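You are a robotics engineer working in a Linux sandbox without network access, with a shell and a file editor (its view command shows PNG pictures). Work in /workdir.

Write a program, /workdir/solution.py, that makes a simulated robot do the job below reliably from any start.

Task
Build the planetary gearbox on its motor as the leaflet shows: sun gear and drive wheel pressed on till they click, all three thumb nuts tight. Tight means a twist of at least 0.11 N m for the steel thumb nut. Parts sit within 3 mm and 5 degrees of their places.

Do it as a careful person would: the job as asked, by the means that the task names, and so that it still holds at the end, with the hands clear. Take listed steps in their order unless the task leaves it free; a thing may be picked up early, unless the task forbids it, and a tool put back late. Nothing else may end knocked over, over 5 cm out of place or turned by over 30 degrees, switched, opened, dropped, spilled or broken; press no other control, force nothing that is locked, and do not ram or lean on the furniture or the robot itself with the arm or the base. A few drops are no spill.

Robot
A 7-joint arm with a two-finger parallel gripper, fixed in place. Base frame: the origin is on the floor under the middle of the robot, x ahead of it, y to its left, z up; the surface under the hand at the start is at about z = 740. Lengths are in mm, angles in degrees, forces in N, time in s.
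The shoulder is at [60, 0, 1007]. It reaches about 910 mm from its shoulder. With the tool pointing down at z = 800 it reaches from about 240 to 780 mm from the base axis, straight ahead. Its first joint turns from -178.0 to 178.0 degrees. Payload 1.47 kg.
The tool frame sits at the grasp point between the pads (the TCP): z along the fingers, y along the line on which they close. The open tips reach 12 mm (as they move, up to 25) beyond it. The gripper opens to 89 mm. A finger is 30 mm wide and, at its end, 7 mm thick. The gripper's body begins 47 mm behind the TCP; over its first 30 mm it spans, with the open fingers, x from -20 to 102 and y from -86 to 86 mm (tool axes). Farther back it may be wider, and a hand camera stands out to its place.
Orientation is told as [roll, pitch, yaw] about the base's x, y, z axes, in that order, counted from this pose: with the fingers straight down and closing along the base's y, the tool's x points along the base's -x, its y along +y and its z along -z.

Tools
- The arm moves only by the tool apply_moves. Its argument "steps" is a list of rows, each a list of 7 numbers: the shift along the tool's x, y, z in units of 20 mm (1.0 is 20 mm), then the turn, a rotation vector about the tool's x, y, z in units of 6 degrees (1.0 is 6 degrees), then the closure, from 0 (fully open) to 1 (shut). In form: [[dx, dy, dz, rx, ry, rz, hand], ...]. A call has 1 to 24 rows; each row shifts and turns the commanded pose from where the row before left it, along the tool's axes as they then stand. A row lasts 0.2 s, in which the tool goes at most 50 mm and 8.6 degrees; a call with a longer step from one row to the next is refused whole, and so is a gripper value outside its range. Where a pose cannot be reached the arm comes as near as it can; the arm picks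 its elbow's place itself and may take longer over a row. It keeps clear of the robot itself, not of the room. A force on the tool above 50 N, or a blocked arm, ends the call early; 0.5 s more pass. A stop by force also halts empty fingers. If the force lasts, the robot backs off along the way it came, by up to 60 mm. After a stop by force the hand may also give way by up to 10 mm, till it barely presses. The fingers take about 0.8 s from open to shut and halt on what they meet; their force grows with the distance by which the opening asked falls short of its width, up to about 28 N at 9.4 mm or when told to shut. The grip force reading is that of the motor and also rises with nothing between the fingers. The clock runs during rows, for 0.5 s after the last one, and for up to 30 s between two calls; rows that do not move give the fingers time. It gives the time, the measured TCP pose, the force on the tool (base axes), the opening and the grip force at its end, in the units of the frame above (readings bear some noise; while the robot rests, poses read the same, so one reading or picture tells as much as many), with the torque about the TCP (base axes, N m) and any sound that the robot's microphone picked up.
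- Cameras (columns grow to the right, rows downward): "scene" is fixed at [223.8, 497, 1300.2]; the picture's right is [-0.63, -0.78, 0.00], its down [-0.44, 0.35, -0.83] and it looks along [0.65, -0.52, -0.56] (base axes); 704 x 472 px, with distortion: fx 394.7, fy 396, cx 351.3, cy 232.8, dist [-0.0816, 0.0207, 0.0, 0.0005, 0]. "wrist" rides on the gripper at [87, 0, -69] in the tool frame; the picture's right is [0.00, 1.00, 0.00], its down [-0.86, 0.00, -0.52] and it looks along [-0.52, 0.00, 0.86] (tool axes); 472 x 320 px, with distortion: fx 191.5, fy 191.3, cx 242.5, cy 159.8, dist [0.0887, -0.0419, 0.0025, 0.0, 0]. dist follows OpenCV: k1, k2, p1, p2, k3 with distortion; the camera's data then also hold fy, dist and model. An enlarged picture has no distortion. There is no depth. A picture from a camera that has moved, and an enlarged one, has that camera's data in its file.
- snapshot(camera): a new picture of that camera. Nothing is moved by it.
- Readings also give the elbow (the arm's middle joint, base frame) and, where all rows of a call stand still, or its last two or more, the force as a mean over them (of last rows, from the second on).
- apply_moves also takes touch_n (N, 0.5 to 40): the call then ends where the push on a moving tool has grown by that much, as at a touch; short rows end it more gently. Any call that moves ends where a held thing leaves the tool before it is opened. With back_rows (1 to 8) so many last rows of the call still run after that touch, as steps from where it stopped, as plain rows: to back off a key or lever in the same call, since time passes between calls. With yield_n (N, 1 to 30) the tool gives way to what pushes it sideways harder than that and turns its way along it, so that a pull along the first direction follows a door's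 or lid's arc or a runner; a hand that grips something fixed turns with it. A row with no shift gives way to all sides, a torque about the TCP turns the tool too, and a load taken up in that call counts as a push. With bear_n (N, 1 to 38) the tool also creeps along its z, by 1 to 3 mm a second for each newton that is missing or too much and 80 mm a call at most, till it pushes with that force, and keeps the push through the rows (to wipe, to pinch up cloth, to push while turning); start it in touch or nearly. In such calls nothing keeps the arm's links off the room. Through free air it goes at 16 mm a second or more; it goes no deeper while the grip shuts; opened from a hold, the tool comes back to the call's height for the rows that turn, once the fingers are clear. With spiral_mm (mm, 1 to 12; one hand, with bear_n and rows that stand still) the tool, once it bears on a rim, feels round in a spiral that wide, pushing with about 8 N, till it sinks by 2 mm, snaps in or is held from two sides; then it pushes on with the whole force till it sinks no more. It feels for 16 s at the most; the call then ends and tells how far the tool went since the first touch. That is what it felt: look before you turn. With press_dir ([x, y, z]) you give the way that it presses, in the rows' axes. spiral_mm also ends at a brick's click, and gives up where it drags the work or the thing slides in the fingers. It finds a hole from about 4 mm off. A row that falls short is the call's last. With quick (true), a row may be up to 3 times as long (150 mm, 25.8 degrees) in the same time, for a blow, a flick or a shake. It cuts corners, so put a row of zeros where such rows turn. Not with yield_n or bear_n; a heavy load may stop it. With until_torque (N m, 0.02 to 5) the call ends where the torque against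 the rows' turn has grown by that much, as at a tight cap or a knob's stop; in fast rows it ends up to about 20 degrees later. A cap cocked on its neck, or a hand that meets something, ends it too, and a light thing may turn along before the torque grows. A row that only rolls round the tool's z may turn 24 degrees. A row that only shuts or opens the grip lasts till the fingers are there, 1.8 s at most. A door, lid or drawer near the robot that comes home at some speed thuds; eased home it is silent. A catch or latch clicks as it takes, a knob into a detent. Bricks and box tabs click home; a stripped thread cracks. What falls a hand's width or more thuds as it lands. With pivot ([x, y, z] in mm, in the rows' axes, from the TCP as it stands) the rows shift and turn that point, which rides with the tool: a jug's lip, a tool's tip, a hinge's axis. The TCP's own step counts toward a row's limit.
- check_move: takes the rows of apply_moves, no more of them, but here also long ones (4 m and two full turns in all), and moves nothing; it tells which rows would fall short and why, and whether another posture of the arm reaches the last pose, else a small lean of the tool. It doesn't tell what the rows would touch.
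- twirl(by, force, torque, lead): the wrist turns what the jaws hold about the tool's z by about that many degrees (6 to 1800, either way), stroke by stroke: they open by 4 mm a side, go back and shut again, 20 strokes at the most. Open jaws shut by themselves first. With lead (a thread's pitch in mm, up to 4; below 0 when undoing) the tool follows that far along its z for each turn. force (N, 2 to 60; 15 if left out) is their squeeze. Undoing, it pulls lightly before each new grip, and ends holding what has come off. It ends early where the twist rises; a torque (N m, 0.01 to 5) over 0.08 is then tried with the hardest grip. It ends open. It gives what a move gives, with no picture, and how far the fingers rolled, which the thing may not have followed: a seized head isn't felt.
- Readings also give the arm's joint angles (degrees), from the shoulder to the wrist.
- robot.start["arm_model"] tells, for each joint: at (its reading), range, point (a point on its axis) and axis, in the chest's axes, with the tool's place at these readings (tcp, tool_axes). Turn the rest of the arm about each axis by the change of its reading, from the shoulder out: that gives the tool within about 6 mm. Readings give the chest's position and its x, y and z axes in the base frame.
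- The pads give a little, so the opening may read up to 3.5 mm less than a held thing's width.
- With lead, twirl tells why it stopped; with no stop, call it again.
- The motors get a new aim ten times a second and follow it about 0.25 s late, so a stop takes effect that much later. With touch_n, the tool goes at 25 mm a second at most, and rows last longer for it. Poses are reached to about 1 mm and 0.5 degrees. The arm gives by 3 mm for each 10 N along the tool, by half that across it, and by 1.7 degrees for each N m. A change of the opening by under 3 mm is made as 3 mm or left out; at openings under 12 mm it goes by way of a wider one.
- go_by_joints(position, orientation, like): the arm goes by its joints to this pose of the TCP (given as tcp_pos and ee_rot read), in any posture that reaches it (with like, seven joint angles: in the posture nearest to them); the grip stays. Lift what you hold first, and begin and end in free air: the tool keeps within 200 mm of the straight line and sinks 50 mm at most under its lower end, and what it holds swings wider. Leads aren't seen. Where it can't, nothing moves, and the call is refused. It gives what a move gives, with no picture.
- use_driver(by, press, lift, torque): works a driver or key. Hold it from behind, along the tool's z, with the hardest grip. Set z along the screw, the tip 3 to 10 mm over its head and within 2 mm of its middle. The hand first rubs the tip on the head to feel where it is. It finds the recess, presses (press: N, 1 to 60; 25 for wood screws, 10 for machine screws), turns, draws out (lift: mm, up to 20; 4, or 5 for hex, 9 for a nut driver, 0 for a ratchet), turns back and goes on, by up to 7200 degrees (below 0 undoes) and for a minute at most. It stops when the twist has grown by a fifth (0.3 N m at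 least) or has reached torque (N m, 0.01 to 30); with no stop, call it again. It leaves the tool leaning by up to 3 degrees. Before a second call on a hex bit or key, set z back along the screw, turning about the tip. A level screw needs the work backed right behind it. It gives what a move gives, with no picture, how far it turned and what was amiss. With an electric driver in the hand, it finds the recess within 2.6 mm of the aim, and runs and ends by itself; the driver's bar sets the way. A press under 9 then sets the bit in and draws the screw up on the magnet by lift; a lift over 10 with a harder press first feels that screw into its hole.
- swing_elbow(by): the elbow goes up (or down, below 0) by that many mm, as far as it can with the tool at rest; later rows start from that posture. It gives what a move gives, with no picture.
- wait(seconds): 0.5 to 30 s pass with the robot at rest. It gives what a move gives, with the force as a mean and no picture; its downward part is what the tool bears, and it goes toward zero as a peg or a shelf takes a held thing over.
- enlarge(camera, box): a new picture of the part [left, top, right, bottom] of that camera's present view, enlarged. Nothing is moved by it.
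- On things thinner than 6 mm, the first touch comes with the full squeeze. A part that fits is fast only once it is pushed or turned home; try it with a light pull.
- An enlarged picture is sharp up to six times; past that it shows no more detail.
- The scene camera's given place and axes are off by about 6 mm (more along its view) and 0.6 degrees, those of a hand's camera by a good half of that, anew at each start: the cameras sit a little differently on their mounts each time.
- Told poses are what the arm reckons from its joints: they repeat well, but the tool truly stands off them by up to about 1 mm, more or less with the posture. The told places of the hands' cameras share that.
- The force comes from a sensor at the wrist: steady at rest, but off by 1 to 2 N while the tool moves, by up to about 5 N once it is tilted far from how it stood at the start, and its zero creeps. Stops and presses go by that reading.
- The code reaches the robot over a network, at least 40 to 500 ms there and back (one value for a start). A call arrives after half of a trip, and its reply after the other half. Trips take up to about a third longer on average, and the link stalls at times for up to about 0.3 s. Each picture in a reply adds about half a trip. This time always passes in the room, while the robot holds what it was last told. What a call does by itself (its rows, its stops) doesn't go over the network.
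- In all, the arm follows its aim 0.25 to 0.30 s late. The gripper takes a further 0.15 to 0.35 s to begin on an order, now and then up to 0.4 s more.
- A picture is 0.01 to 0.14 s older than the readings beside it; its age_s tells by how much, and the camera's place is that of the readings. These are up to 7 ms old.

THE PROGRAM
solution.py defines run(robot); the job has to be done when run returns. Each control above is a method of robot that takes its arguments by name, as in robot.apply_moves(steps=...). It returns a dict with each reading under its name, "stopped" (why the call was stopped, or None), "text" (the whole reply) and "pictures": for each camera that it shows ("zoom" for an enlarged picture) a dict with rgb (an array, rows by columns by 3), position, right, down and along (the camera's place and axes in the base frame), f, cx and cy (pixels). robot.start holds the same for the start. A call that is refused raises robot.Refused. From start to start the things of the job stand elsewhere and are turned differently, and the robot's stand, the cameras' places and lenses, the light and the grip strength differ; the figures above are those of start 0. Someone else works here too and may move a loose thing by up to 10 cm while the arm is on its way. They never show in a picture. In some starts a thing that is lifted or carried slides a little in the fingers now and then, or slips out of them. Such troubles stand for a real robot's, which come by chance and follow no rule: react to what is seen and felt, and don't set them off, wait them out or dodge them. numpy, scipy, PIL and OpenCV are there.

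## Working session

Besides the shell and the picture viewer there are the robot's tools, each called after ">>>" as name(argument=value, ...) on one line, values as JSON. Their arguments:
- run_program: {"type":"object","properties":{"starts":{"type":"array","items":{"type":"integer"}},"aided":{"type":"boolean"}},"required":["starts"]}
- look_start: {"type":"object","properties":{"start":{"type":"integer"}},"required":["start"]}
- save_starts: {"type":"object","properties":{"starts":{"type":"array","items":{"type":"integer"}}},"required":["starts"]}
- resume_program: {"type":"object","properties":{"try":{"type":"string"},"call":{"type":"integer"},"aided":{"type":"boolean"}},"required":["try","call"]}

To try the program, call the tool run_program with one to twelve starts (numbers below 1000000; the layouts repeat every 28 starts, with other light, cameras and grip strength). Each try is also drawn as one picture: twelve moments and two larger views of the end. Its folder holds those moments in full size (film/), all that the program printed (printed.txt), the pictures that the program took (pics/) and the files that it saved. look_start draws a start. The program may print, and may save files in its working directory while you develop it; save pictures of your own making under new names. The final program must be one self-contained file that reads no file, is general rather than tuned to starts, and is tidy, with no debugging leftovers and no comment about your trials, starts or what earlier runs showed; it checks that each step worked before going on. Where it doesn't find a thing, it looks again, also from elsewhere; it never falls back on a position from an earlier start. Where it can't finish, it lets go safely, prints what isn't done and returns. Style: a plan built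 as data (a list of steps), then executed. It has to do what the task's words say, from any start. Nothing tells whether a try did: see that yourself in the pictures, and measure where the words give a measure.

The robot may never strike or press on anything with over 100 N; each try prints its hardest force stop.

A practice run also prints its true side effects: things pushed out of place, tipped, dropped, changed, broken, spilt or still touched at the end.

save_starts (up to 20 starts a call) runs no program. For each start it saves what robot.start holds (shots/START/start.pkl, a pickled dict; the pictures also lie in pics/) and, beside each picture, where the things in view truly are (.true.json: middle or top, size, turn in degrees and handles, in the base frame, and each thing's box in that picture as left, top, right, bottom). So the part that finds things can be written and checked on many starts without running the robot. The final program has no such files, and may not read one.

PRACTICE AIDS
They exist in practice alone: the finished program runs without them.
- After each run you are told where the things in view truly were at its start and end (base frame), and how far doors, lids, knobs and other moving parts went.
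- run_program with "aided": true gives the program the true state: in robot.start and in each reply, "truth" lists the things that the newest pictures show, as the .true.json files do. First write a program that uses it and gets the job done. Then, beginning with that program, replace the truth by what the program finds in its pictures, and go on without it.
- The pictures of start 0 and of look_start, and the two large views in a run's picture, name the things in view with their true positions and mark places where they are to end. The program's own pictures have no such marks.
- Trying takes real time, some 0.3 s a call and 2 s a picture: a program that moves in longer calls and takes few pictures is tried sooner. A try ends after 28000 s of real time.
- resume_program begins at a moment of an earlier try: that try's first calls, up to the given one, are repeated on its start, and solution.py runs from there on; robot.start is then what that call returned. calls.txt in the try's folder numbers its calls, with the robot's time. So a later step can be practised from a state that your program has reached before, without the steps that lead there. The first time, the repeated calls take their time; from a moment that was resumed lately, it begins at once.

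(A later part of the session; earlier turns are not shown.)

```bash
cd /workdir; cat src/c_vision.py src/d_arm.py
```

```text
# ------------------------------------------------------------------------------------------------ vision
EDGE_CONTRAST = 0.7

# The least and the most that a colour differs from the table's: brightness, red over green, green over blue.
PAINTS = {
    "orange": ((-1.2, 0.25, 0.0), (0.4, 1.0, 0.9)),
    "dark": ((-1.3, -0.3, -0.5), (-0.1, 0.05, -0.06)),
    "teal": ((-1.2, -1.1, -0.55), (0.3, -0.28, -0.08)),
    "red": ((-1.7, 0.3, -0.4), (0.0, 1.3, 0.2)),
    "black": ((-3.0, -0.3, -0.5), (-0.75, 0.15, 0.15)),
    "brass": ((-1.3, -0.1, 0.3), (0.9, 0.4, 1.6)),
    "white": ((-0.1, -0.25, -0.5), (1.2, 0.02, -0.06)),
    "steel": ((-1.0, -0.25, -0.5), (1.3, 0.04, -0.02)),
}


class View:
    """An enlarged picture with the pose of its camera."""

    def __init__(self, picture, camera):
        self.told, self.camera = camera_pose(picture), camera
        self.focal, self.centre = picture["f"], np.array([picture["cx"], picture["cy"]])
        self.image = np.sqrt(picture["rgb"].astype(np.float32))
        self.smooth = cv2.GaussianBlur(self.image, (0, 0), 0.8)
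        self.size = np.array(self.image.shape[1::-1])

    def project(self, points):
        """The pixels of points given in the camera's frame."""
        return self.focal * points[..., :2] / np.maximum(points[..., 2:], 1.0) + self.centre

    def pixels(self, points):
        return self.project(transform(inverse(self.camera), points))

    def corners(self):
        return np.array([[0, 0], [1, 0], [1, 1], [0, 1]]) * self.size

    def on_plane(self, pixels, z):
        """The points of a level plane that these pixels show; for rays near the horizon, points far out."""
        rays = np.column_stack([(pixels - self.centre) / self.focal, np.ones(len(pixels))]) @ self.camera[:3, :3].T
        return self.camera[:3, 3] + rays * (z - self.camera[2, 3]) / np.minimum(rays[:, 2:], -0.2)

    def shows(self, pixels, margin=2):
        return ((pixels > margin) & (pixels < self.size - 1 - margin)).all(-1)


def camera_pose(picture):
    matrix = np.eye(4)
    matrix[:3] = np.transpose([picture[key] for key in ("right", "down", "along", "position")])
    return matrix


def sample(image, pixels):
    pixels = pixels.astype(np.float32)
    return cv2.remap(image, pixels[..., 0], pixels[..., 1], cv2.INTER_LINEAR, borderMode=cv2.BORDER_REPLICATE)


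class TopView:
    """Pictures from one camera place, laid flat on a level plane, where level circles show as circles."""

    def __init__(self, views, low, high, z, grain):
        self.eye, self.low, self.z, self.grain = views[0].camera[:3, 3], np.array(low, float), z, grain
        self.size = np.ceil((np.array(high) - low) / grain).astype(int)
        self.image = np.zeros((*self.size[::-1], 3), np.float32)
        tensor = np.zeros_like(self.image)
        for view in views:
            corners = (view.on_plane(view.corners(), z)[:, :2] - self.low) / grain
            first, last = np.clip([corners.min(0), corners.max(0)], 0, self.size).astype(int)
            if min(last - first) < 4:
                continue
            plane = np.array([[grain, 0, low[0] + grain * first[0]], [0, grain, low[1] + grain * first[1]], [0, 0, z],
                              [0, 0, 1]])
            lens = np.array([[view.focal, 0, view.centre[0]], [0, view.focal, view.centre[1]], [0, 0, 1]])
            excess = grain * view.focal / (self.eye[2] - z)
            source = cv2.GaussianBlur(view.smooth, (0, 0), 0.4 * excess) if excess > 1.5 else view.smooth
            flat = cv2.warpPerspective(source, lens @ inverse(view.camera)[:3] @ plane, tuple(last - first),
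                                       flags=cv2.INTER_LINEAR | cv2.WARP_INVERSE_MAP, borderValue=(-1e3,) * 3)
            inside = cv2.erode(flat[..., 0], np.ones((5, 5)))[..., None] >= 0
            dx, dy = (cv2.Sobel(flat, -1, *order, scale=1 / 8) for order in ((1, 0), (0, 1)))
            xx, yy, xy = (np.einsum("ijk,ijk->ij", *pair) for pair in ((dx, dx), (dy, dy), (dx, dy)))
            window = np.s_[first[1]:last[1], first[0]:last[0]]
            np.copyto(tensor[window], np.dstack([xx - yy, 2 * xy, xx + yy]), where=inside)
            np.copyto(self.image[window], flat, where=inside)
        strengths = tensor[::3, ::3, 2]
        floor = 0.03 + (8 * np.percentile(strengths[strengths > 0], 30) if strengths.any() else 0)
        self.lines = [cv2.GaussianBlur(tensor[..., k] / (tensor[..., 2] + floor), (0, 0), 0.7) for k in (0, 1)]

    def scale(self, z):
        return (self.eye[2] - self.z) / (self.eye[2] - z)

    def cells(self, points):
        """Where points show in this view."""
        return (self.eye[:2] + (points[..., :2] - self.eye[:2]) * self.scale(points[..., 2:]) - self.low) / self.grain

    def circle_fit(self, radius, z):
        """For each cell, how well a circle at height z over it runs along edges."""
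        scale = self.scale(z)
        radius = radius * scale / self.grain
        x, y = np.meshgrid(*[np.arange(-int(radius) - 2, int(radius) + 3)] * 2)
        weight = np.maximum(0, 1 - np.abs(np.hypot(x, y) - radius))
        fit = sum(cv2.filter2D(lines, -1, weight * part(2 * np.arctan2(y, x)) / weight.sum())
                  for lines, part in zip(self.lines, (np.cos, np.sin)))
        mapping = np.column_stack([scale * np.eye(2), self.cells(np.array([*self.low, z]))])
        return cv2.warpAffine(fit, mapping, tuple(self.size), flags=cv2.INTER_LINEAR | cv2.WARP_INVERSE_MAP)

    def peaks(self, scores, least, z, count):
        """The highest peaks of a map, as (score, position at height z)."""
        rows, columns = np.nonzero((scores >= cv2.dilate(scores, np.ones((7, 7)))) & (scores > least))
        best = np.argsort(-scores[rows, columns])[:count]
        return [(scores[rows[k], columns[k]], np.array([*(self.low + self.grain * np.array([columns[k], rows[k]])), z]))
                for k in best]

    def candidates(self, shape, z, count):
        """The places where the circles of a shape standing at height z fit best, as (score, position)."""
        return self.peaks(np.mean([self.circle_fit(radius, z + rise) for radius, rise in shape.rims], 0), 0.12, z, count)

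    def clutter(self, size):
        """The places round which edges run in many directions, as they do on a small thing but not in wood."""
        blurred = [cv2.GaussianBlur(lines, (0, 0), size / self.grain) for lines in (np.hypot(*self.lines), *self.lines)]
        return [place for _, place in self.peaks(blurred[0] - np.hypot(*blurred[1:]), 0.15, self.z, 200)]

    def alignment(self, cells, along):
        """How well edges run through these cells in these directions, which are given as complex numbers."""
        double = np.exp(2j * np.angle(along))
        return -(sample(self.lines[0], cells) * double.real + sample(self.lines[1], cells) * double.imag)

    def best_lies(self, shape, position, reach):
        """The poses near a position, well apart in heading or in lean, at which a fallen shape fits best."""
        steps = np.arange(-reach, reach + 0.1, 2 * self.grain)
        shifts = np.array([(x, y, 0) for x in steps for y in steps])
        options = []
        for lean, spin in product(shape.rests, {shape.period * k / 4 for k in range(4)}):
            for heading in range(0, 360 if lean < 180 else shape.period or 1, 8):
                frame = shape.laid(upright(yaw=heading) @ pose(turn=(0, lean, 0)) @ upright(yaw=spin), position)
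                edges = shape.visible_edges(frame, self.eye)
                points = transform(frame, edges[:, :3])
                along = (self.cells(points + edges[:, 3:] @ frame[:3, :3].T) - self.cells(points)) @ (1, 1j)
                scores = (self.alignment(self.cells(points + shifts[:, None]), along) - 0.25) @ np.abs(along)
                options.append((scores.max(), lean, heading, shifted(frame, shifts[scores.argmax()])))
        best = []
        for _, lean, heading, frame in sorted(options, key=lambda option: -option[0]):
            if len(best) < 5 and all(lean != other or abs(wrap(heading - way)) > 30 for other, way, _ in best):
                best.append((lean, heading, frame))
        return [frame for _, _, frame in best]

    def best_yaw(self, shape, position):
        """The yaw at which the outlines of a shape at this position run along edges best, and how well."""
        if not shape.period:
            return 0.0, 0.0
        edges = np.vstack(shape.outlines)
        yaws = np.arange(0, shape.period, 1.0)
        turn = np.exp(1j * np.radians(yaws))[:, None]
        flat, along = edges[:, :2] @ (1, 1j) * turn, edges[:, 3:5] @ (1, 1j) * turn
        fit = self.alignment(self.cells(np.dstack([flat.real, flat.imag, edges[:, 2] + 0 * flat.real]) + position), along).mean(1)
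        return yaws[fit.argmax()], fit.max()

    def colour(self, position, radius, z, warmest=1.0):
        """The median colour on a circle, or on its warmest share, as logarithms of red, green and blue."""
        colours = sample(self.image, self.cells(arc(radius, z)[None, :, :3] + position))[0]
        colours = 2 * np.log(colours[colours[:, 0] > 0] + 1)
        colours = colours[np.argsort(colours[:, 2] - colours[:, 0])[:int(warmest * len(colours))]]
        return np.median(colours, 0) if len(colours) else np.zeros(3)

    def tint(self, shape, position, circle=None):
        """The colour of a shape's top against the table round it: brightness, red over green, green over blue."""
        table = self.colour(np.array([*position[:2], self.z]), shape.radius + 14, 0, warmest=0.6)
        red, green, blue = self.colour(position, *(circle or shape.paint[1:])) - table
        return np.array([green, red - green, green - blue])

    def body_tint(self, found):
        """The same for a part that may lie any way."""
        radius, z = (0.55 * found.shape.radius, found.shape.waist) if has_fallen(found.pose) else found.shape.paint[1:]
        return self.tint(found.shape, transform(found.pose, (0, 0, z)), (radius, 0))


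@dataclass(eq=False)
class Found:
    shape: Shape
    pose: np.ndarray
    quality: float = 1.0    # the share of its visible outline that lies on edges of the picture
    extent: float = 0.0     # how much outline that is
    view: View = None
    handled: bool = False   # whether the hand has laid it down like this

    @property
    def middle(self):
        return self.shape.middle(self.pose)


class Match(NamedTuple):
    points: np.ndarray      # on the shape's edges, in its own frame
    found: np.ndarray       # the pixels of the picture's edges next to them
    across: np.ndarray      # the directions in which these were sought
    strength: np.ndarray    # their contrast, from 0 to 1
    sharpness: np.ndarray   # pixels to the mm
    weight: np.ndarray      # low where an edge runs along the line of sight


@dataclass
class Sight:
    """A shape in a picture.  `place` gives its pose in the camera's frame from the numbers that are sought."""
    view: View
    shape: Shape
    place: callable
    blockers: list = field(default_factory=list)    # (shape, pose in the base frame) of what may hide it

    def match(self, numbers, width):
        """The visible edge points, each with the picture's edge within `width` of it."""
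        view, frame = self.view, self.place(numbers)
        edges = self.shape.visible_edges(view.camera @ frame, view.camera[:3, 3])
        points = transform(frame, edges[:, :3])
        visible = view.shows(view.project(points), 4)
        for blocker, where in self.blockers:
            into = inverse(where) @ view.camera
            visible &= ~blocker.hides(transform(into, points), into[:3, 3])
        edges, points = edges[visible], points[visible]
        if len(edges) == 0:
            return Match(np.zeros((0, 3)), *np.zeros((2, 0, 2)), *np.zeros((3, 0)))
        pixels, sharpness = view.project(points), view.focal / points[:, 2]
        along = view.project(points + 0.01 * unit(edges[:, 3:]) @ frame[:3, :3].T) - pixels
        weight, along = np.minimum(np.linalg.norm(along, axis=1) / (0.01 * sharpness), 1), unit(along)
        across = along[:, ::-1] * (1, -1)
        reach = max(1.5, width * np.median(sharpness))
        offsets = np.arange(-np.ceil(reach) - 1.5, np.ceil(reach) + 1.6, 0.5)
        probes = pixels[:, None] + across[:, None] * offsets[:, None]
        profile = sum(sample(view.smooth, probes + k * along[:, None]) for k in (-1.2, 0, 1.2)) / 3
        slope = np.linalg.norm(profile[:, 4:] - profile[:, :-4], axis=2)
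        before, here, after = slope[:, :-2], slope[:, 1:-1], slope[:, 2:]
        merit = np.where((here >= before) & (here > after), np.sqrt(here), 0) * np.exp(-(offsets[3:-3] / reach) ** 2)
        pick = np.arange(len(edges)), merit.argmax(1)
        bend = np.minimum(before[pick] - 2 * here[pick] + after[pick], -1e-6)
        offset = offsets[3:-3][pick[1]] + np.clip(0.25 * (before[pick] - after[pick]) / bend, -0.5, 0.5)
        strength = np.clip(here[pick] / EDGE_CONTRAST - 0.4, 0, 1) * (merit[pick] > 0)
        return Match(edges[:, :3], pixels + across * offset[:, None], across, strength, sharpness, weight)

    def misfit(self, numbers, match):
        """By how many mm each edge point misses its edge in the picture."""
        pixels = self.view.project(transform(self.place(numbers), match.points))
        return ((pixels - match.found) * match.across).sum(1) / match.sharpness

    def rate(self, numbers):
        """The shape at these numbers, with how well its visible outline lies on edges of the picture."""
        match = self.match(numbers, 0.4)
        agreement = (np.abs(self.misfit(numbers, match)) < 0.15 + 0.5 / match.sharpness) * np.sqrt(match.strength)
        extent = max(match.weight.sum(), 30)
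        return Found(self.shape, self.view.camera @ self.place(numbers), agreement @ match.weight / extent, extent, self.view)


def refine(sights, numbers, spreads, widths=(1.2, 0.7, 0.4, 0.3, 0.3)):
    """The numbers for which the shapes' edges lie on those of the pictures; `spreads` hold them near their start."""
    start = numbers = np.array(numbers, float)
    stiffness = np.diag(1 / np.array(spreads, float) ** 2)
    for width in widths:
        matches = [sight.match(numbers, width) for sight in sights]
        strength = np.concatenate([match.strength for match in matches])

        def misfits(values):
            return np.concatenate([sight.misfit(values, match) for sight, match in zip(sights, matches)])

        error = misfits(numbers)
        slopes = np.transpose([misfits(numbers + 0.01 * axis) - error for axis in np.eye(len(numbers))]) / 0.01
        change = np.zeros(len(numbers))
        for _ in range(6):
            weight = strength / (1 + ((error + slopes @ change) / (0.4 * width)) ** 2) / 0.3 ** 2
            change = -np.linalg.solve(slopes.T * weight @ slopes + stiffness,
                                      slopes.T * weight @ error + stiffness @ (numbers - start))
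        numbers = numbers + change
    return numbers


def fit(view, shape, guess, blockers=(), shift=(3, 3, 0.01), turn=(0.01, 0.01, 5), heading=0.0, spins=(0,), **options):
    """The pose of a shape near the guess, which is tried with each of the spins about its axis.

    `shift` and `turn` tell how far off the guess may be, in level axes whose x points along `heading`.
    """
    spreads = [*shift, *turn[:2], turn[2] if shape.period or has_fallen(guess) else 0.01]
    level = upright(guess[:3, 3], heading)
    before, finds = inverse(view.camera) @ level, []
    for spin in spins:
        after = inverse(level) @ guess @ upright(yaw=spin)
        sight = Sight(view, shape, lambda numbers: before @ pose(numbers[:3], numbers[3:]) @ after, list(blockers))
        finds.append(sight.rate(refine([sight], np.zeros(6), spreads, **options)))
    return max(finds, key=lambda found: found.quality)


def search(view, shape, position, reach, blockers=(), slack=0.01, by_colour=False, fallen=False, before=None):
    """The shape as it fits best within `reach` of a position, or None; its height may be off by `slack`.

    It is taken to stand upright, unless it may have fallen.  From straight above a part looks much the same
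    either way up, so the reverse of how it lay `before` has to fit clearly better.
    """
    position = np.array(position, float)
    eye = view.camera[:3, 3]
    lift = shape.height * np.linalg.norm(position[:2] - eye[:2]) / (eye[2] - position[2] - shape.height)
    half = reach + 1.4 * shape.radius + 16 + lift
    grain = max(0.2, 0.047 * shape.radius * fallen, 0.15 * slack, half / 260, 0.9 * np.linalg.norm(eye - position) / view.focal)
    top = TopView([view], position[:2] - half, position[:2] + half, position[2], grain)
    places = [place for _, place in top.candidates(shape, position[2], 12) if np.linalg.norm(place - position) <= reach
              and (not by_colour or painted(shape, top.tint(shape, place)))]
    guesses = [upright(place, top.best_yaw(shape, place)[0]) for place in places[:3]]
    if not fallen:
        return max((fit(view, shape, guess, blockers, (3, 3, slack)) for guess in guesses),
                   key=lambda found: found.quality, default=None)

    def support(found):
        reverse = before and found.pose[:3, 2] @ before.pose[:3, 2] < -0.85
        doubt = max(shape.likeness, 0.15 * before.handled) if reverse else 0.1 * is_askew(found.pose)
        return found.extent * (found.quality - 0.5 - doubt)

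    expected = [before.pose] if before and has_fallen(before.pose) else []
    options = [fit(view, shape, guess, blockers, turn=(4 if shape.period and lies(guess) else 0.01, 0.01, 5),
                   heading=bearing(guess[:2, 2])) for guess in guesses + expected + top.best_lies(shape, position, reach)]
    if shape.radius > 15 and all(found.quality < 0.7 for found in options):
        options += chain(*(fits_askew(view, shape, guess, blockers) for guess in guesses[:2]))
    return max((found for found in options if painted(shape, top.body_tint(found), 0.15)), key=support, default=None)


def fits_askew(view, shape, guess, blockers):
    """Fits of a broad part that has come to rest with one side on something else."""
    for lean, way in product((8, 20), range(0, 360, 45)):
        tipped = shape.laid(pose(turn=polar(lean, way)) @ guess, guess[:3, 3])
        found = fit(view, shape, tipped, blockers, (5, 5, 2), (6, 6, 8), widths=(4, 3, 2, 1.2, 0.7, 0.4, 0.3))
        if is_askew(found.pose):
            yield found


def painted(shape, tint, margin=0.0):
    low, high = np.array(PAINTS[shape.paint[0]])
    margin = margin * np.array([5, 1, 1.5])
    return bool(np.all((tint > low - margin) & (tint < high + margin)))


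class Camera:
    """The wrist camera.

    The pose that it is told to have is `told_mount` on the tool, moved by `offset` along the base's axes.
    `correction` leads from there to its true pose.
    """

    def __init__(self, robot, arm):
        self.robot, self.arm = robot, arm
        self.lens = robot.start["pictures"]["wrist"]
        self.told_mount = inverse(arm.pose) @ camera_pose(self.lens)
        self.offset, self.correction = np.zeros(3), np.eye(4)

    @property
    def mount(self):
        return self.told_mount @ self.correction

    def tool_at(self, told):
        """The tool's pose at a picture, which tells it more finely than the readings do."""
        return shifted(told, -self.offset) @ inverse(self.told_mount)

    def match_readings(self, tools, tolds):
        """Brings the told poses into line with the tool's readings, from pairs of them at several headings."""
        terms = np.vstack([np.hstack([tool[:3, :3], np.eye(3)[:, :2]]) for tool in tools])
        gaps = np.concatenate([told[:3, 3] - tool[:3, 3] for tool, told in zip(tools, tolds)])
        solution = np.linalg.lstsq(terms, gaps, rcond=None)[0]
        turn = np.mean([turn_of(inverse(tool) @ told) for tool, told in zip(tools, tolds)], 0)
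        self.told_mount, self.offset = pose(solution[:3], turn), np.append(solution[3:], 0)

    def fingers(self, view):
        """The gripper, as something that hides things in a picture just taken."""
        return Hand(self.arm.opening), self.tool_at(view.told)

    def enlarge(self, box):
        picture = self.robot.enlarge(camera="wrist", box=[int(round(side)) for side in box])["pictures"]["zoom"]
        return View(picture, self.tool_at(camera_pose(picture)) @ self.mount)

    def aim_at(self, centre, radius):
        """An enlarged picture of a ball round a point."""
        lens = self.lens
        corners = np.array([polar(radius, angle) for angle in range(0, 360, 30)])
        points = transform(inverse(self.arm.pose @ self.mount), centre) + corners
        flat = points[:, :2] / np.maximum(points[:, 2:], 1.0)
        square = np.minimum((flat ** 2).sum(1, keepdims=True), 2.0)
        pixels = lens["f"] * flat * (1 + lens["dist"][0] * square + lens["dist"][1] * square ** 2) + (lens["cx"], lens["cy"])
        size = np.array(lens["rgb"].shape[1::-1])
        half = np.minimum(np.maximum(np.ptp(pixels, axis=0) / 2, size / 12), size / 2)
        middle = np.clip((pixels.min(0) + pixels.max(0)) / 2, half, size - half)
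        return self.enlarge([*(middle - half), *(middle + half)])

    def overview(self, z):
        """All that shows above the open fingers, laid flat at height z."""
        height, width = self.lens["rgb"].shape[:2]
        views = [self.enlarge([left * width, top * height, (left + 0.315) * width, (top + 0.325) * height])
                 for top in (0, 0.31) for left in (0.055, 0.35, 0.645)]
        corners = np.vstack([view.on_plane(view.corners(), z) for view in views])[:, :2]
        eye = views[0].camera[:2, 3]
        return TopView(views, np.maximum(corners.min(0), eye - 450), np.minimum(corners.max(0), eye + 450), z, 0.75)


# --------------------------------------------------------------------------------------------------- arm

WRIST_LIMIT = 158.0
ZERO_TURN = pose(turn=(0, 180, 0))


class Arm:
    """Moves the tool and keeps the latest readings."""

    def __init__(self, robot):
        self.robot = robot
        self.reading = robot.start
        self.aim = self.pose
        self.closure = 0.0
        self.held_width = 0.0       # of the part in the fingers
        self.clicked = False
        self.shoulder = np.array([60.0, 0.0, 1007.0])

    @property
    def pose(self):
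        turn = Rotation.from_euler("xyz", self.reading["ee_rot"], degrees=True).as_rotvec(degrees=True)
        return pose(self.reading["tcp_pos"], turn) @ ZERO_TURN

    @property
    def force(self):
        return np.array(self.reading.get("mean force", self.reading["ft_force"]))

    @property
    def opening(self):
        return self.reading["gripper_width"]

    def azimuth(self, position):
        return bearing(position[:2] - self.shoulder[:2])

    def wrist_turn(self, tool):
        """The heading counted from straight outward, which is about what the last joint has to turn."""
        return wrap(yaw_of(tool) - self.azimuth(tool[:3, 3]))

    def spare_reach(self, tool):
        """How far the arm is from being stretched out or folded up at this pose."""
        x, y, z = transform(inverse(tool), self.shoulder)
        span = np.hypot(np.hypot(x, y) - 76.0, z + 247.0)
        return min(648.8 - span, span - 170.0)

    def take(self, reading, aim=None):
        """Notes a reply.  Without `aim`, the commanded pose is taken to be the measured one."""
        self.reading = reading
        self.aim = self.pose if aim is None else aim
        heard = str(reading.get("heard"))
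        self.clicked |= "snap" in heard or "click" in heard
        if self.opening < 0.6 * self.held_width or self.held_width and "left the tool" in str(reading["stopped"]):
            self.held_width = 0.0
            raise Dropped
        return reading["stopped"]

    def follow(self, path, rest=0, **options):
        """Runs through the poses, one row each; tells why it was stopped, if it was."""
        path = list(path) + [path[-1] if path else self.aim] * rest
        path = [part for start, end in zip([self.aim] + path, path) for part in self.in_rows(start, end)]
        for first in range(0, len(path), 24):
            rows, last = [], self.aim
            for target in path[first:first + 24]:
                step = inverse(last) @ target
                rows.append([*map(float, step[:3, 3] / 20), *map(float, turn_of(step) / 6), self.closure])
                last = target
            reading = self.robot.apply_moves(steps=rows, **options)
            if self.take(reading, None if reading["stopped"] else last):
                return reading["stopped"]
        return None

    def in_rows(self, start, end):
        """The poses of a step, split up if it is too long for one row."""
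        step = inverse(start) @ end
        only_rolls = np.allclose(step[:3, 2:], np.eye(4)[:3, 2:])
        return self.line(end, 49.0, 23.9 if only_rolls else 8.5, start)

    def line(self, target, step=30.0, turn=7.0, start=None):
        """The poses of a straight way to the target."""
        start = self.aim if start is None else start
        shift, rotation = target[:3, 3] - start[:3, 3], turn_of(target @ inverse(start))
        count = int(max(1, np.ceil(np.linalg.norm(shift) / step), np.ceil(np.linalg.norm(rotation) / turn)))
        spin = pose(turn=turn_of(start))
        return [pose(start[:3, 3] + shift * k / count, rotation * k / count) @ spin for k in range(1, count + 1)]

    def roll(self, by, step, start=None):
        """The poses of a turn about the tool's z."""
        start = self.aim if start is None else start
        count = int(max(1, np.ceil(abs(by) / step)))
        return [start @ upright(yaw=by * k / count) for k in range(1, count + 1)]

    def placed(self, position, like):
        """The pose at a position that has the wrist turn and the tilt of another."""
        return tool_pose(position, self.azimuth(position) + self.wrist_turn(like), tilt_of(like))

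    def swing(self, target, start=None, step=42.0):
        """The poses of a way round the shoulder on which the wrist stays within its range."""
        def coordinates(tool):
            position = tool[:3, 3]
            return np.array([np.linalg.norm(position[:2] - self.shoulder[:2]), self.azimuth(position), position[2],
                             self.wrist_turn(tool), tilt_of(tool)])

        first, last = coordinates(self.aim if start is None else start), coordinates(target)
        radius, azimuth, height, wrist, tilt = change = last - first
        length = np.linalg.norm([radius, np.radians(azimuth) * max(first[0], last[0]), height])
        count = int(max(1, np.ceil(length / step), np.ceil(np.hypot(azimuth + wrist, tilt) / 8)))
        path = []
        for k in range(1, count):
            radius, azimuth, height, wrist, tilt = first + change * k / count
            path.append(tool_pose(polar(radius, azimuth, height) + self.shoulder * (1, 1, 0), azimuth + wrist, tilt))
        return path + [target]

    def travel(self, target, height):
        """Goes up to a height, across and down to the target, and comes to rest."""
        start, end = (raised(tool, max(0.0, height - tool[2, 3])) for tool in (self.aim, target))
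        if apart(start, end) < 3 and np.linalg.norm(turn_of(inverse(start) @ end)) < 6:
            path = self.line(target)
        else:
            path = self.line(start) + [start] + self.swing(end, start) + [end] + self.line(target, start=end)
        self.go(path)

    def go(self, path):
        """Runs through poses in free air and comes to rest."""
        if self.follow(path, rest=1):
            raise Trouble("the arm was stopped on its way: " + self.reading["stopped"])

    @property
    def wound_up(self):
        """Whether the elbow has drifted far to one side."""
        return abs(self.reading["joint angles"][2]) > 25

    def unwind(self, target):
        """Goes by the joints to the target, with the elbow upright."""
        like = [self.azimuth(target[:3, 3]), 10, 0, 100, 0, 70, -self.wrist_turn(target)]
        angles = Rotation.from_matrix((target @ ZERO_TURN)[:3, :3]).as_euler("xyz", degrees=True)
        reading = self.robot.go_by_joints(position=target[:3, 3].tolist(), orientation=angles.tolist(),
                                          like=[float(angle) for angle in like])
        self.take(reading, None if reading["stopped"] else target)

    def set_opening(self, opening):
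        """Sets the opening that the next rows ask for."""
        self.closure = float(np.clip(1 - opening / FULL_OPENING, 0, 1))
        self.held_width *= opening == 0

    def grip(self, opening, rest=0):
        self.set_opening(opening)
        return self.follow([], rest=1 + rest)
```

```bash
cd /workdir; cat src/e_bench.py src/f_plan.py
```

```text
# ------------------------------------------------------------------------------------- what is on the table

TABLE_GUESS = 740.0
SHAFT_HEIGHT = 15.0
TRAVEL_HEIGHT = 185.0
CLEAR_FIT = 0.6
GOOD_FIT = 0.5
FAIR_FIT = 0.45
FARTHEST_ROLL = 260.0
LEAFLET_GAP = 150.0     # the least by which it stands behind the motor
LEAFLET_LEAN = 25.0


def hidden_by(thing, point, eye):
    into = inverse(thing.pose)
    return thing.shape.hides(transform(into, [point]), transform(into, eye))[0]


class Bench:
    """Finds the motor and the loose parts, and knows where there is room."""

    def __init__(self, arm, camera, wanted):
        self.arm, self.camera = arm, camera
        self.table = TABLE_GUESS
        self.wanted = wanted    # the shapes of the motor and of the parts that are not on it yet
        self.things = []        # the motor and the loose parts
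        self.built = []         # the parts that are on the motor
        self.places = []        # all places where a thing has lain
        self.mirages = []       # places where a closer look showed nothing
        self.falls = {}         # for each shape, where such a part last fell

    @property
    def motor(self):
        return self.of_kind(MOTOR)[0]

    def of_kind(self, shape):
        return sorted((thing for thing in self.things if thing.shape is shape), key=lambda thing: -thing.quality)

    def lacks(self, shape):
        return len(self.of_kind(shape)) < self.wanted.count(shape)

    @property
    def stack(self):
        return self.of_kind(MOTOR)[:1] + self.built

    @property
    def stack_top(self):
        return max(thing.pose[2, 3] + thing.shape.height for thing in self.stack)

    def in_stack(self, shape):
        return next(thing for thing in self.stack if thing.shape is shape)

    def ground(self, place):
        """The point on which a thing at this place rests: on the table, or on the motor's foot."""
        on_foot = np.all(np.abs(transform(inverse(self.motor.pose), place)[:2]) < FOOT_SIZE)
        return np.array([*place[:2], self.table + FOOT_HEIGHT * on_foot])

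    def travel(self, target):
        """Takes the empty hand to the target, and rights the elbow on the way if it needs that."""
        arm = self.arm
        if arm.wound_up:
            station = self.stations(arm.azimuth(arm.aim[:3, 3]))[0]
            arm.go(arm.line(raised(arm.aim, max(0, station[2, 3] - arm.aim[2, 3]))))
            arm.unwind(station)
        arm.travel(target, self.table + TRAVEL_HEIGHT)

    def stations(self, azimuth):
        """Two poses for the tool that together show the table in one direction, near and far."""
        foot = self.arm.shoulder * (1, 1, 0)
        return [tool_pose(foot + polar(radius, azimuth, self.table + 260), azimuth, tilt)
                for radius, tilt in ((480, 0), (550, 31))]

    def look_at(self, place, kinds):
        """Notes the things of these kinds that lie round a place."""
        azimuth = self.arm.azimuth(place)
        radius = np.clip(np.linalg.norm(place[:2] - self.arm.shoulder[:2]) - 50, 300, 620)
        self.arm.set_opening(FULL_OPENING)
        self.travel(tool_pose(self.arm.shoulder * (1, 1, 0) + polar(radius, azimuth, self.table + 190), azimuth, 15))
        self.look_round(kinds)

    def survey(self, kinds, azimuth):
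        """Looks over the table, from one direction outward, till all things of these kinds are found."""
        ahead = [azimuth + 38 * k for k in sorted(range(-2, 3), key=lambda k: abs(azimuth + 38 * k) + 100 * abs(k))]
        self.arm.set_opening(FULL_OPENING)
        while ahead and any(map(self.lacks, kinds)):
            stations = self.stations(ahead.pop(0))
            for station in stations[::-1] if tilt_of(self.arm.aim) > 20 else stations:
                if any(map(self.lacks, kinds)):
                    self.travel(station)
                    self.look_round(kinds)
            if self.of_kind(MOTOR):
                ahead.sort(key=lambda direction: abs(direction - self.arm.azimuth(self.motor.pose[:3, 3])))

    def look_round(self, kinds):
        """Notes the things of these kinds that show from where the arm stands."""
        top = self.camera.overview(self.table)
        self.note_upright(top, kinds)
        for shape in kinds:
            if shape in self.falls and self.lacks(shape):
                self.note_fallen(top, shape)

    def note_upright(self, top, kinds):
        leads = []
        for shape in kinds:
            for score, place in top.candidates(shape, self.table + PLATE_HEIGHT * (shape is MOTOR), 25):
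                if shape.period == 120 and shape.radius > 30:
                    score = min(score, 1.5 * top.best_yaw(shape, place)[1])
                if score > 0.35 and painted(shape, top.tint(shape, place)) and (
                        shape is MOTOR or not self.behind_stack(place + (0, 0, shape.height), top.eye)):
                    leads.append((shape, place, score))
        pictures = []
        for shape, place, _ in sorted(leads, key=lambda lead: (-lead[0].radius // 15, -lead[2])):
            if any(self.overlap(thing, shape, place) and (thing.shape is shape or thing.shape.radius > 2 * shape.radius)
                   for thing in self.things):
                continue
            near = [view for where, view in pictures if np.linalg.norm(where - place) < 5]
            if not near:
                near = [self.camera.aim_at(place + (0, 0, shape.height / 2), shape.radius + 22)]
                pictures.append((place, near[0]))
            found = search(near[0], shape, place, 5, self.blockers(place) * (shape is not MOTOR), 4, by_colour=True)
            if found and found.quality > GOOD_FIT:
                self.note(found)

    def note_fallen(self, top, shape):
        """Looks at what is not accounted for round the place of a fall, the nearest first."""
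        def distance(place):
            return np.linalg.norm((place - self.falls[shape])[:2])

        def depth(place):
            return (place[:2] - self.motor.pose[:2, 3]) @ self.motor.pose[:2, 0]

        leaflet = max(LEAFLET_GAP, max(map(depth, self.places)) + 40)
        others = [thing for thing in self.things if thing.shape.bulk >= shape.bulk]
        middles = [top.eye + (place - top.eye) / top.scale(self.table + min(shape.radius, shape.height))
                   for place in top.clutter(0.8 * shape.radius)]
        middles = [middle for middle in middles if distance(middle) < FARTHEST_ROLL and depth(middle) < leaflet
                   and not self.behind_stack(middle, top.eye)
                   and not any(hidden_by(thing, middle, top.eye) or self.overlap(thing, shape, middle) for thing in others)]
        finds = []
        for middle in sorted(middles, key=distance)[:10]:
            view = self.camera.aim_at(middle, shape.radius + 22)
            found = search(view, shape, self.ground(middle), shape.radius + 3, self.blockers(middle), fallen=True)
            if found and found.quality > CLEAR_FIT and self.note(found):
                return
            finds += [found] if found and found.quality > FAIR_FIT else []
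        for found in sorted(finds, key=lambda found: -found.quality):
            if self.note(found):
                return

    def behind_stack(self, point, eye):
        return any(hidden_by(thing, point, eye) for thing in self.stack)

    def blockers(self, place):
        """The motor and what is on it, if they may hide something at this place."""
        return [(thing.shape, thing.pose) for thing in self.stack if apart(thing.pose, pose(place)) < 160]

    @staticmethod
    def overlap(thing, shape, place):
        """Whether a shape at this place would be where the thing is; on the motor's foot there is room."""
        span = sum(36 if kind is MOTOR else kind.radius for kind in (thing.shape, shape))
        return np.linalg.norm(thing.middle[:2] - place[:2]) < 0.65 * span

    def note(self, found):
        """Keeps a find, unless a bulkier thing or a better fit is there, or closer looks showed nothing; tells whether."""
        rivals = [thing for thing in self.things if self.overlap(thing, found.shape, found.middle)]
        if (any((thing.shape.bulk, thing.quality) >= (found.shape.bulk, found.quality) for thing in rivals)
                or sum(np.linalg.norm(found.middle[:2] - place) < 10 for place in self.mirages) > 1):
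            return False
        self.things = [thing for thing in self.things if thing not in rivals] + [found]
        self.places.append(found.middle[:2])
        return True

    def forget(self, part):
        self.things.remove(part)
        self.mirages.append(part.middle[:2])

    def calibrate(self):
        """Finds how the camera truly sits on the hand, from views of the motor from several sides."""
        arm, camera, motor = self.arm, self.camera, self.motor
        centre = motor.pose[:3, 3]
        outward = arm.azimuth(centre)
        motor.pose = turned_near(motor.pose, outward, 120)
        finds, tools, tolds = [], [], []
        for turn, back in ((0, 80), (-120, 0), (120, 0), (0, 0)):
            station = tool_pose(centre + polar(-back, outward, 80), outward + turn)
            arm.travel(station, station[2, 3] if finds else self.table + TRAVEL_HEIGHT)
            view = camera.aim_at(centre + (0, 0, 18), 58)
            tools.append(arm.pose)
            tolds.append(view.told)
            found = search(view, MOTOR, centre, 20, slack=4)
            if found:
                found = fit(view, MOTOR, turned_near(found.pose, outward, 120), shift=(3, 3, 5), turn=(1, 1, 3))
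            if found and found.quality > GOOD_FIT:
                finds.append(found)
        if len(finds) < 3:
            raise Trouble("the motor did not show well enough to calibrate the camera")

        def placer(view):
            return lambda n: inverse(view.told @ pose(n[:3], n[3:6])) @ motor.pose @ upright(n[6:9], n[9])

        marks = np.array([polar(STUD_CIRCLE, angle, z) for angle in THIRDS for z in (0, 43)])
        spreads = np.array([4, 4, 4, 0.5, 0.5, 0.5, 20, 20, 20, 10])

        def misfits(numbers):
            return np.concatenate([(seen.view.project(transform(placer(seen.view)(numbers), marks))
                                    - seen.view.pixels(transform(seen.pose, marks))).ravel() for seen in finds]
                                  + [numbers / spreads])

        numbers = least_squares(misfits, np.zeros(10)).x
        numbers = refine([Sight(seen.view, MOTOR, placer(seen.view)) for seen in finds], numbers, spreads, (0.7, 0.4, 0.3, 0.3))
        camera.correction = pose(numbers[:3], numbers[3:6])
        camera.match_readings(tools, tolds)
        motor.pose = shifted(motor.pose @ upright(numbers[6:9], numbers[9]), -camera.offset)
        self.feel_height()

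    def feel_height(self):
        """Touches the motor's shaft, since views from all round leave the camera's height open."""
        arm, camera, motor = self.arm, self.camera, self.motor
        heading = arm.azimuth(motor.pose[:3, 3])
        touching = tool_pose(motor.pose[:3, 3] + polar(3.5, heading + 90, SHAFT_HEIGHT + tip_length(0)), heading)
        arm.grip(0)
        if arm.follow(arm.line(raised(touching, 18)), touch_n=4) or not arm.follow(
                arm.line(raised(touching, -16), step=1.5), touch_n=3):
            raise Trouble("the motor's shaft is not where it shows")
        error = arm.pose[2, 3] - touching[2, 3]
        arm.follow(arm.line(raised(arm.aim, 60)))
        camera.correction = inverse(camera.told_mount) @ pose((0, 0, -error)) @ camera.mount
        motor.pose = raised(motor.pose, error)
        self.table = motor.pose[2, 3] - PLATE_HEIGHT
        parts, self.things = [thing for thing in self.things if thing is not motor], [motor]
        for part in parts:
            seen_at = part.view.pixels(part.pose[None, :3, 3])
            part.view.camera = camera.tool_at(part.view.told) @ camera.mount
            part.pose = upright(part.view.on_plane(seen_at, self.table)[0], yaw_of(part.pose))
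            self.note(part)

    def clearance(self, tool, hand, things):
        """How far the hand at this pose stays from these things.  Heights are known better, and count fourfold."""
        skin = transform(tool, hand.skin)
        columns = np.array([[*transform(thing.pose, (x, y, top)), radius] for thing in things if apart(thing.pose, tool) < 340
                            for x, y, _, radius, _, top in thing.shape.solids]).reshape(-1, 4)
        skin = skin[skin[:, 2] < columns[:, 2].max(initial=0) + 10]
        beside = np.hypot(skin[:, :1] - columns[:, 0], skin[:, 1:2] - columns[:, 1]) - columns[:, 3]
        return np.maximum(beside, 4 * (skin[:, 2:] - columns[:, 2])).min(initial=10.0)

    def leaflet_clearance(self, tool, hand, part, gap=30.0):
        """The same for a leaflet that leans back from a gap behind the part, or from well behind the motor."""
        into = inverse(self.motor.pose)
        foot = max(transform(into, part.middle)[0] + part.shape.radius + gap, LEAFLET_GAP)
        skin = transform(into @ tool, hand.skin)
        return (foot + (skin[:, 2] + PLATE_HEIGHT) * np.tan(np.radians(LEAFLET_LEAN)) - skin[:, 0]).min()

    def free_spots(self, near):
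        """Roomy places within easy reach, the best first, among the places where things have lain."""
        places = np.array(self.places)
        spots = np.vstack([(share * places[:, None] + (1 - share) * places).reshape(-1, 2) for share in (0, 0.25, 0.5)])
        room = np.min([np.linalg.norm(spots - thing.pose[:2, 3], axis=1) - thing.shape.radius * (1 + 0.7 * (thing.shape is MOTOR))
                       for thing in self.things], 0)
        radius = np.linalg.norm(spots - self.arm.shoulder[:2], axis=1)
        merit = np.minimum(room, 75) - np.maximum(0, np.abs(radius - 510) - 80) - 0.02 * np.linalg.norm(spots - near[:2], axis=1)
        best = []
        for spot in spots[np.argsort(-merit)]:
            if len(best) < 5 and all(np.linalg.norm(spot - other[:2]) > 35 for other in best):
                best.append(np.array([*spot, self.table]))
        return best


# -------------------------------------------------------------------------------------------------- the plan

@dataclass
class Grip:
    """How the fingers meet an upright part."""
    width: float            # between the pads
    tips: float             # the height of the finger tips over the part's underside
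    shift: float = 0.0      # where its axis lies along the tool's x
    turns: tuple = (0.0,)   # the tool's headings that will do, in the part's frame

    def holding(self, turn, tilt=0.0):
        """The tool's pose in the part's frame.  The fingers tilt about where they hold it."""
        pivot = (self.shift, 0, tip_length(self.width) - CORNER_RADIUS)
        return tool_pose((0, 0, self.tips + CORNER_RADIUS), turn, tilt) @ pose(np.negative(pivot))


@dataclass
class Step:
    shape: Shape
    guide: Shape            # what is measured to find the seat
    seat: np.ndarray        # the part's place, round the guide's axis and over the motor's plate
    entry: float            # the height over the seat at which it meets what it goes on
    grip: Grip              # how it is held while it is put in
    push: Grip              # how the finger tips push on its top
    finish: str = "settle"  # the method of Builder that takes it home
    stop: float = 0.0       # the height over the seat down to which it slides freely in the fingers


def every(step, period=360):
    return tuple(range(0, period, step))


PLAN = [
    Step(CARRIER, MOTOR, upright(), 4, Grip(39.6, 0.3, -6, (0, -8, 8)), Grip(35, 4.5, -6)),
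    Step(SUN, MOTOR, upright((0, 0, 4.5)), 10.5, Grip(17.4, 2, -11.5), Grip(7.5, 10, -10), "press", 1.2),
    *[Step(PLANET, CARRIER, upright(polar(PIN_CIRCLE, angle, 4.5), 15), 23, Grip(11.5, 11.5, -2, every(5, 30)), Grip(7.5, 18, -2))
      for angle in THIRDS],
    Step(RING, MOTOR, upright(), 43.2, Grip(54.7, 16, -9.5), Grip(50, 28.8, -9.5)),
    Step(OUTPUT, CARRIER, upright((0, 0, 22.5)), 5, Grip(7.9, 23, 0, every(15, 120)), Grip(0, 35.8)),
    Step(COVER, RING, upright((0, 0, 28.8)), 21, Grip(29.5, 6.5, 0, every(15, 120)), Grip(22, 13.7)),
    Step(BEARING, COVER, upright((0, 0, 38.3)), 20, Grip(22, 2.3, 0, every(15)), Grip(12, 7), "settle", 2.2),
    *[Step(NUT, COVER, upright(polar(STUD_CIRCLE, angle, 33.9)), 9.3, Grip(16.7, 9.8, 0, every(15)), Grip(8, 16.3), "screw", 6.5)
      for angle in THIRDS],
    Step(WHEEL, COVER, upright((0, 0, 45.1)), 13.2, Grip(19.9, 8, 0, every(15)), Grip(7.5, 17), "press", 1.3),
]
```

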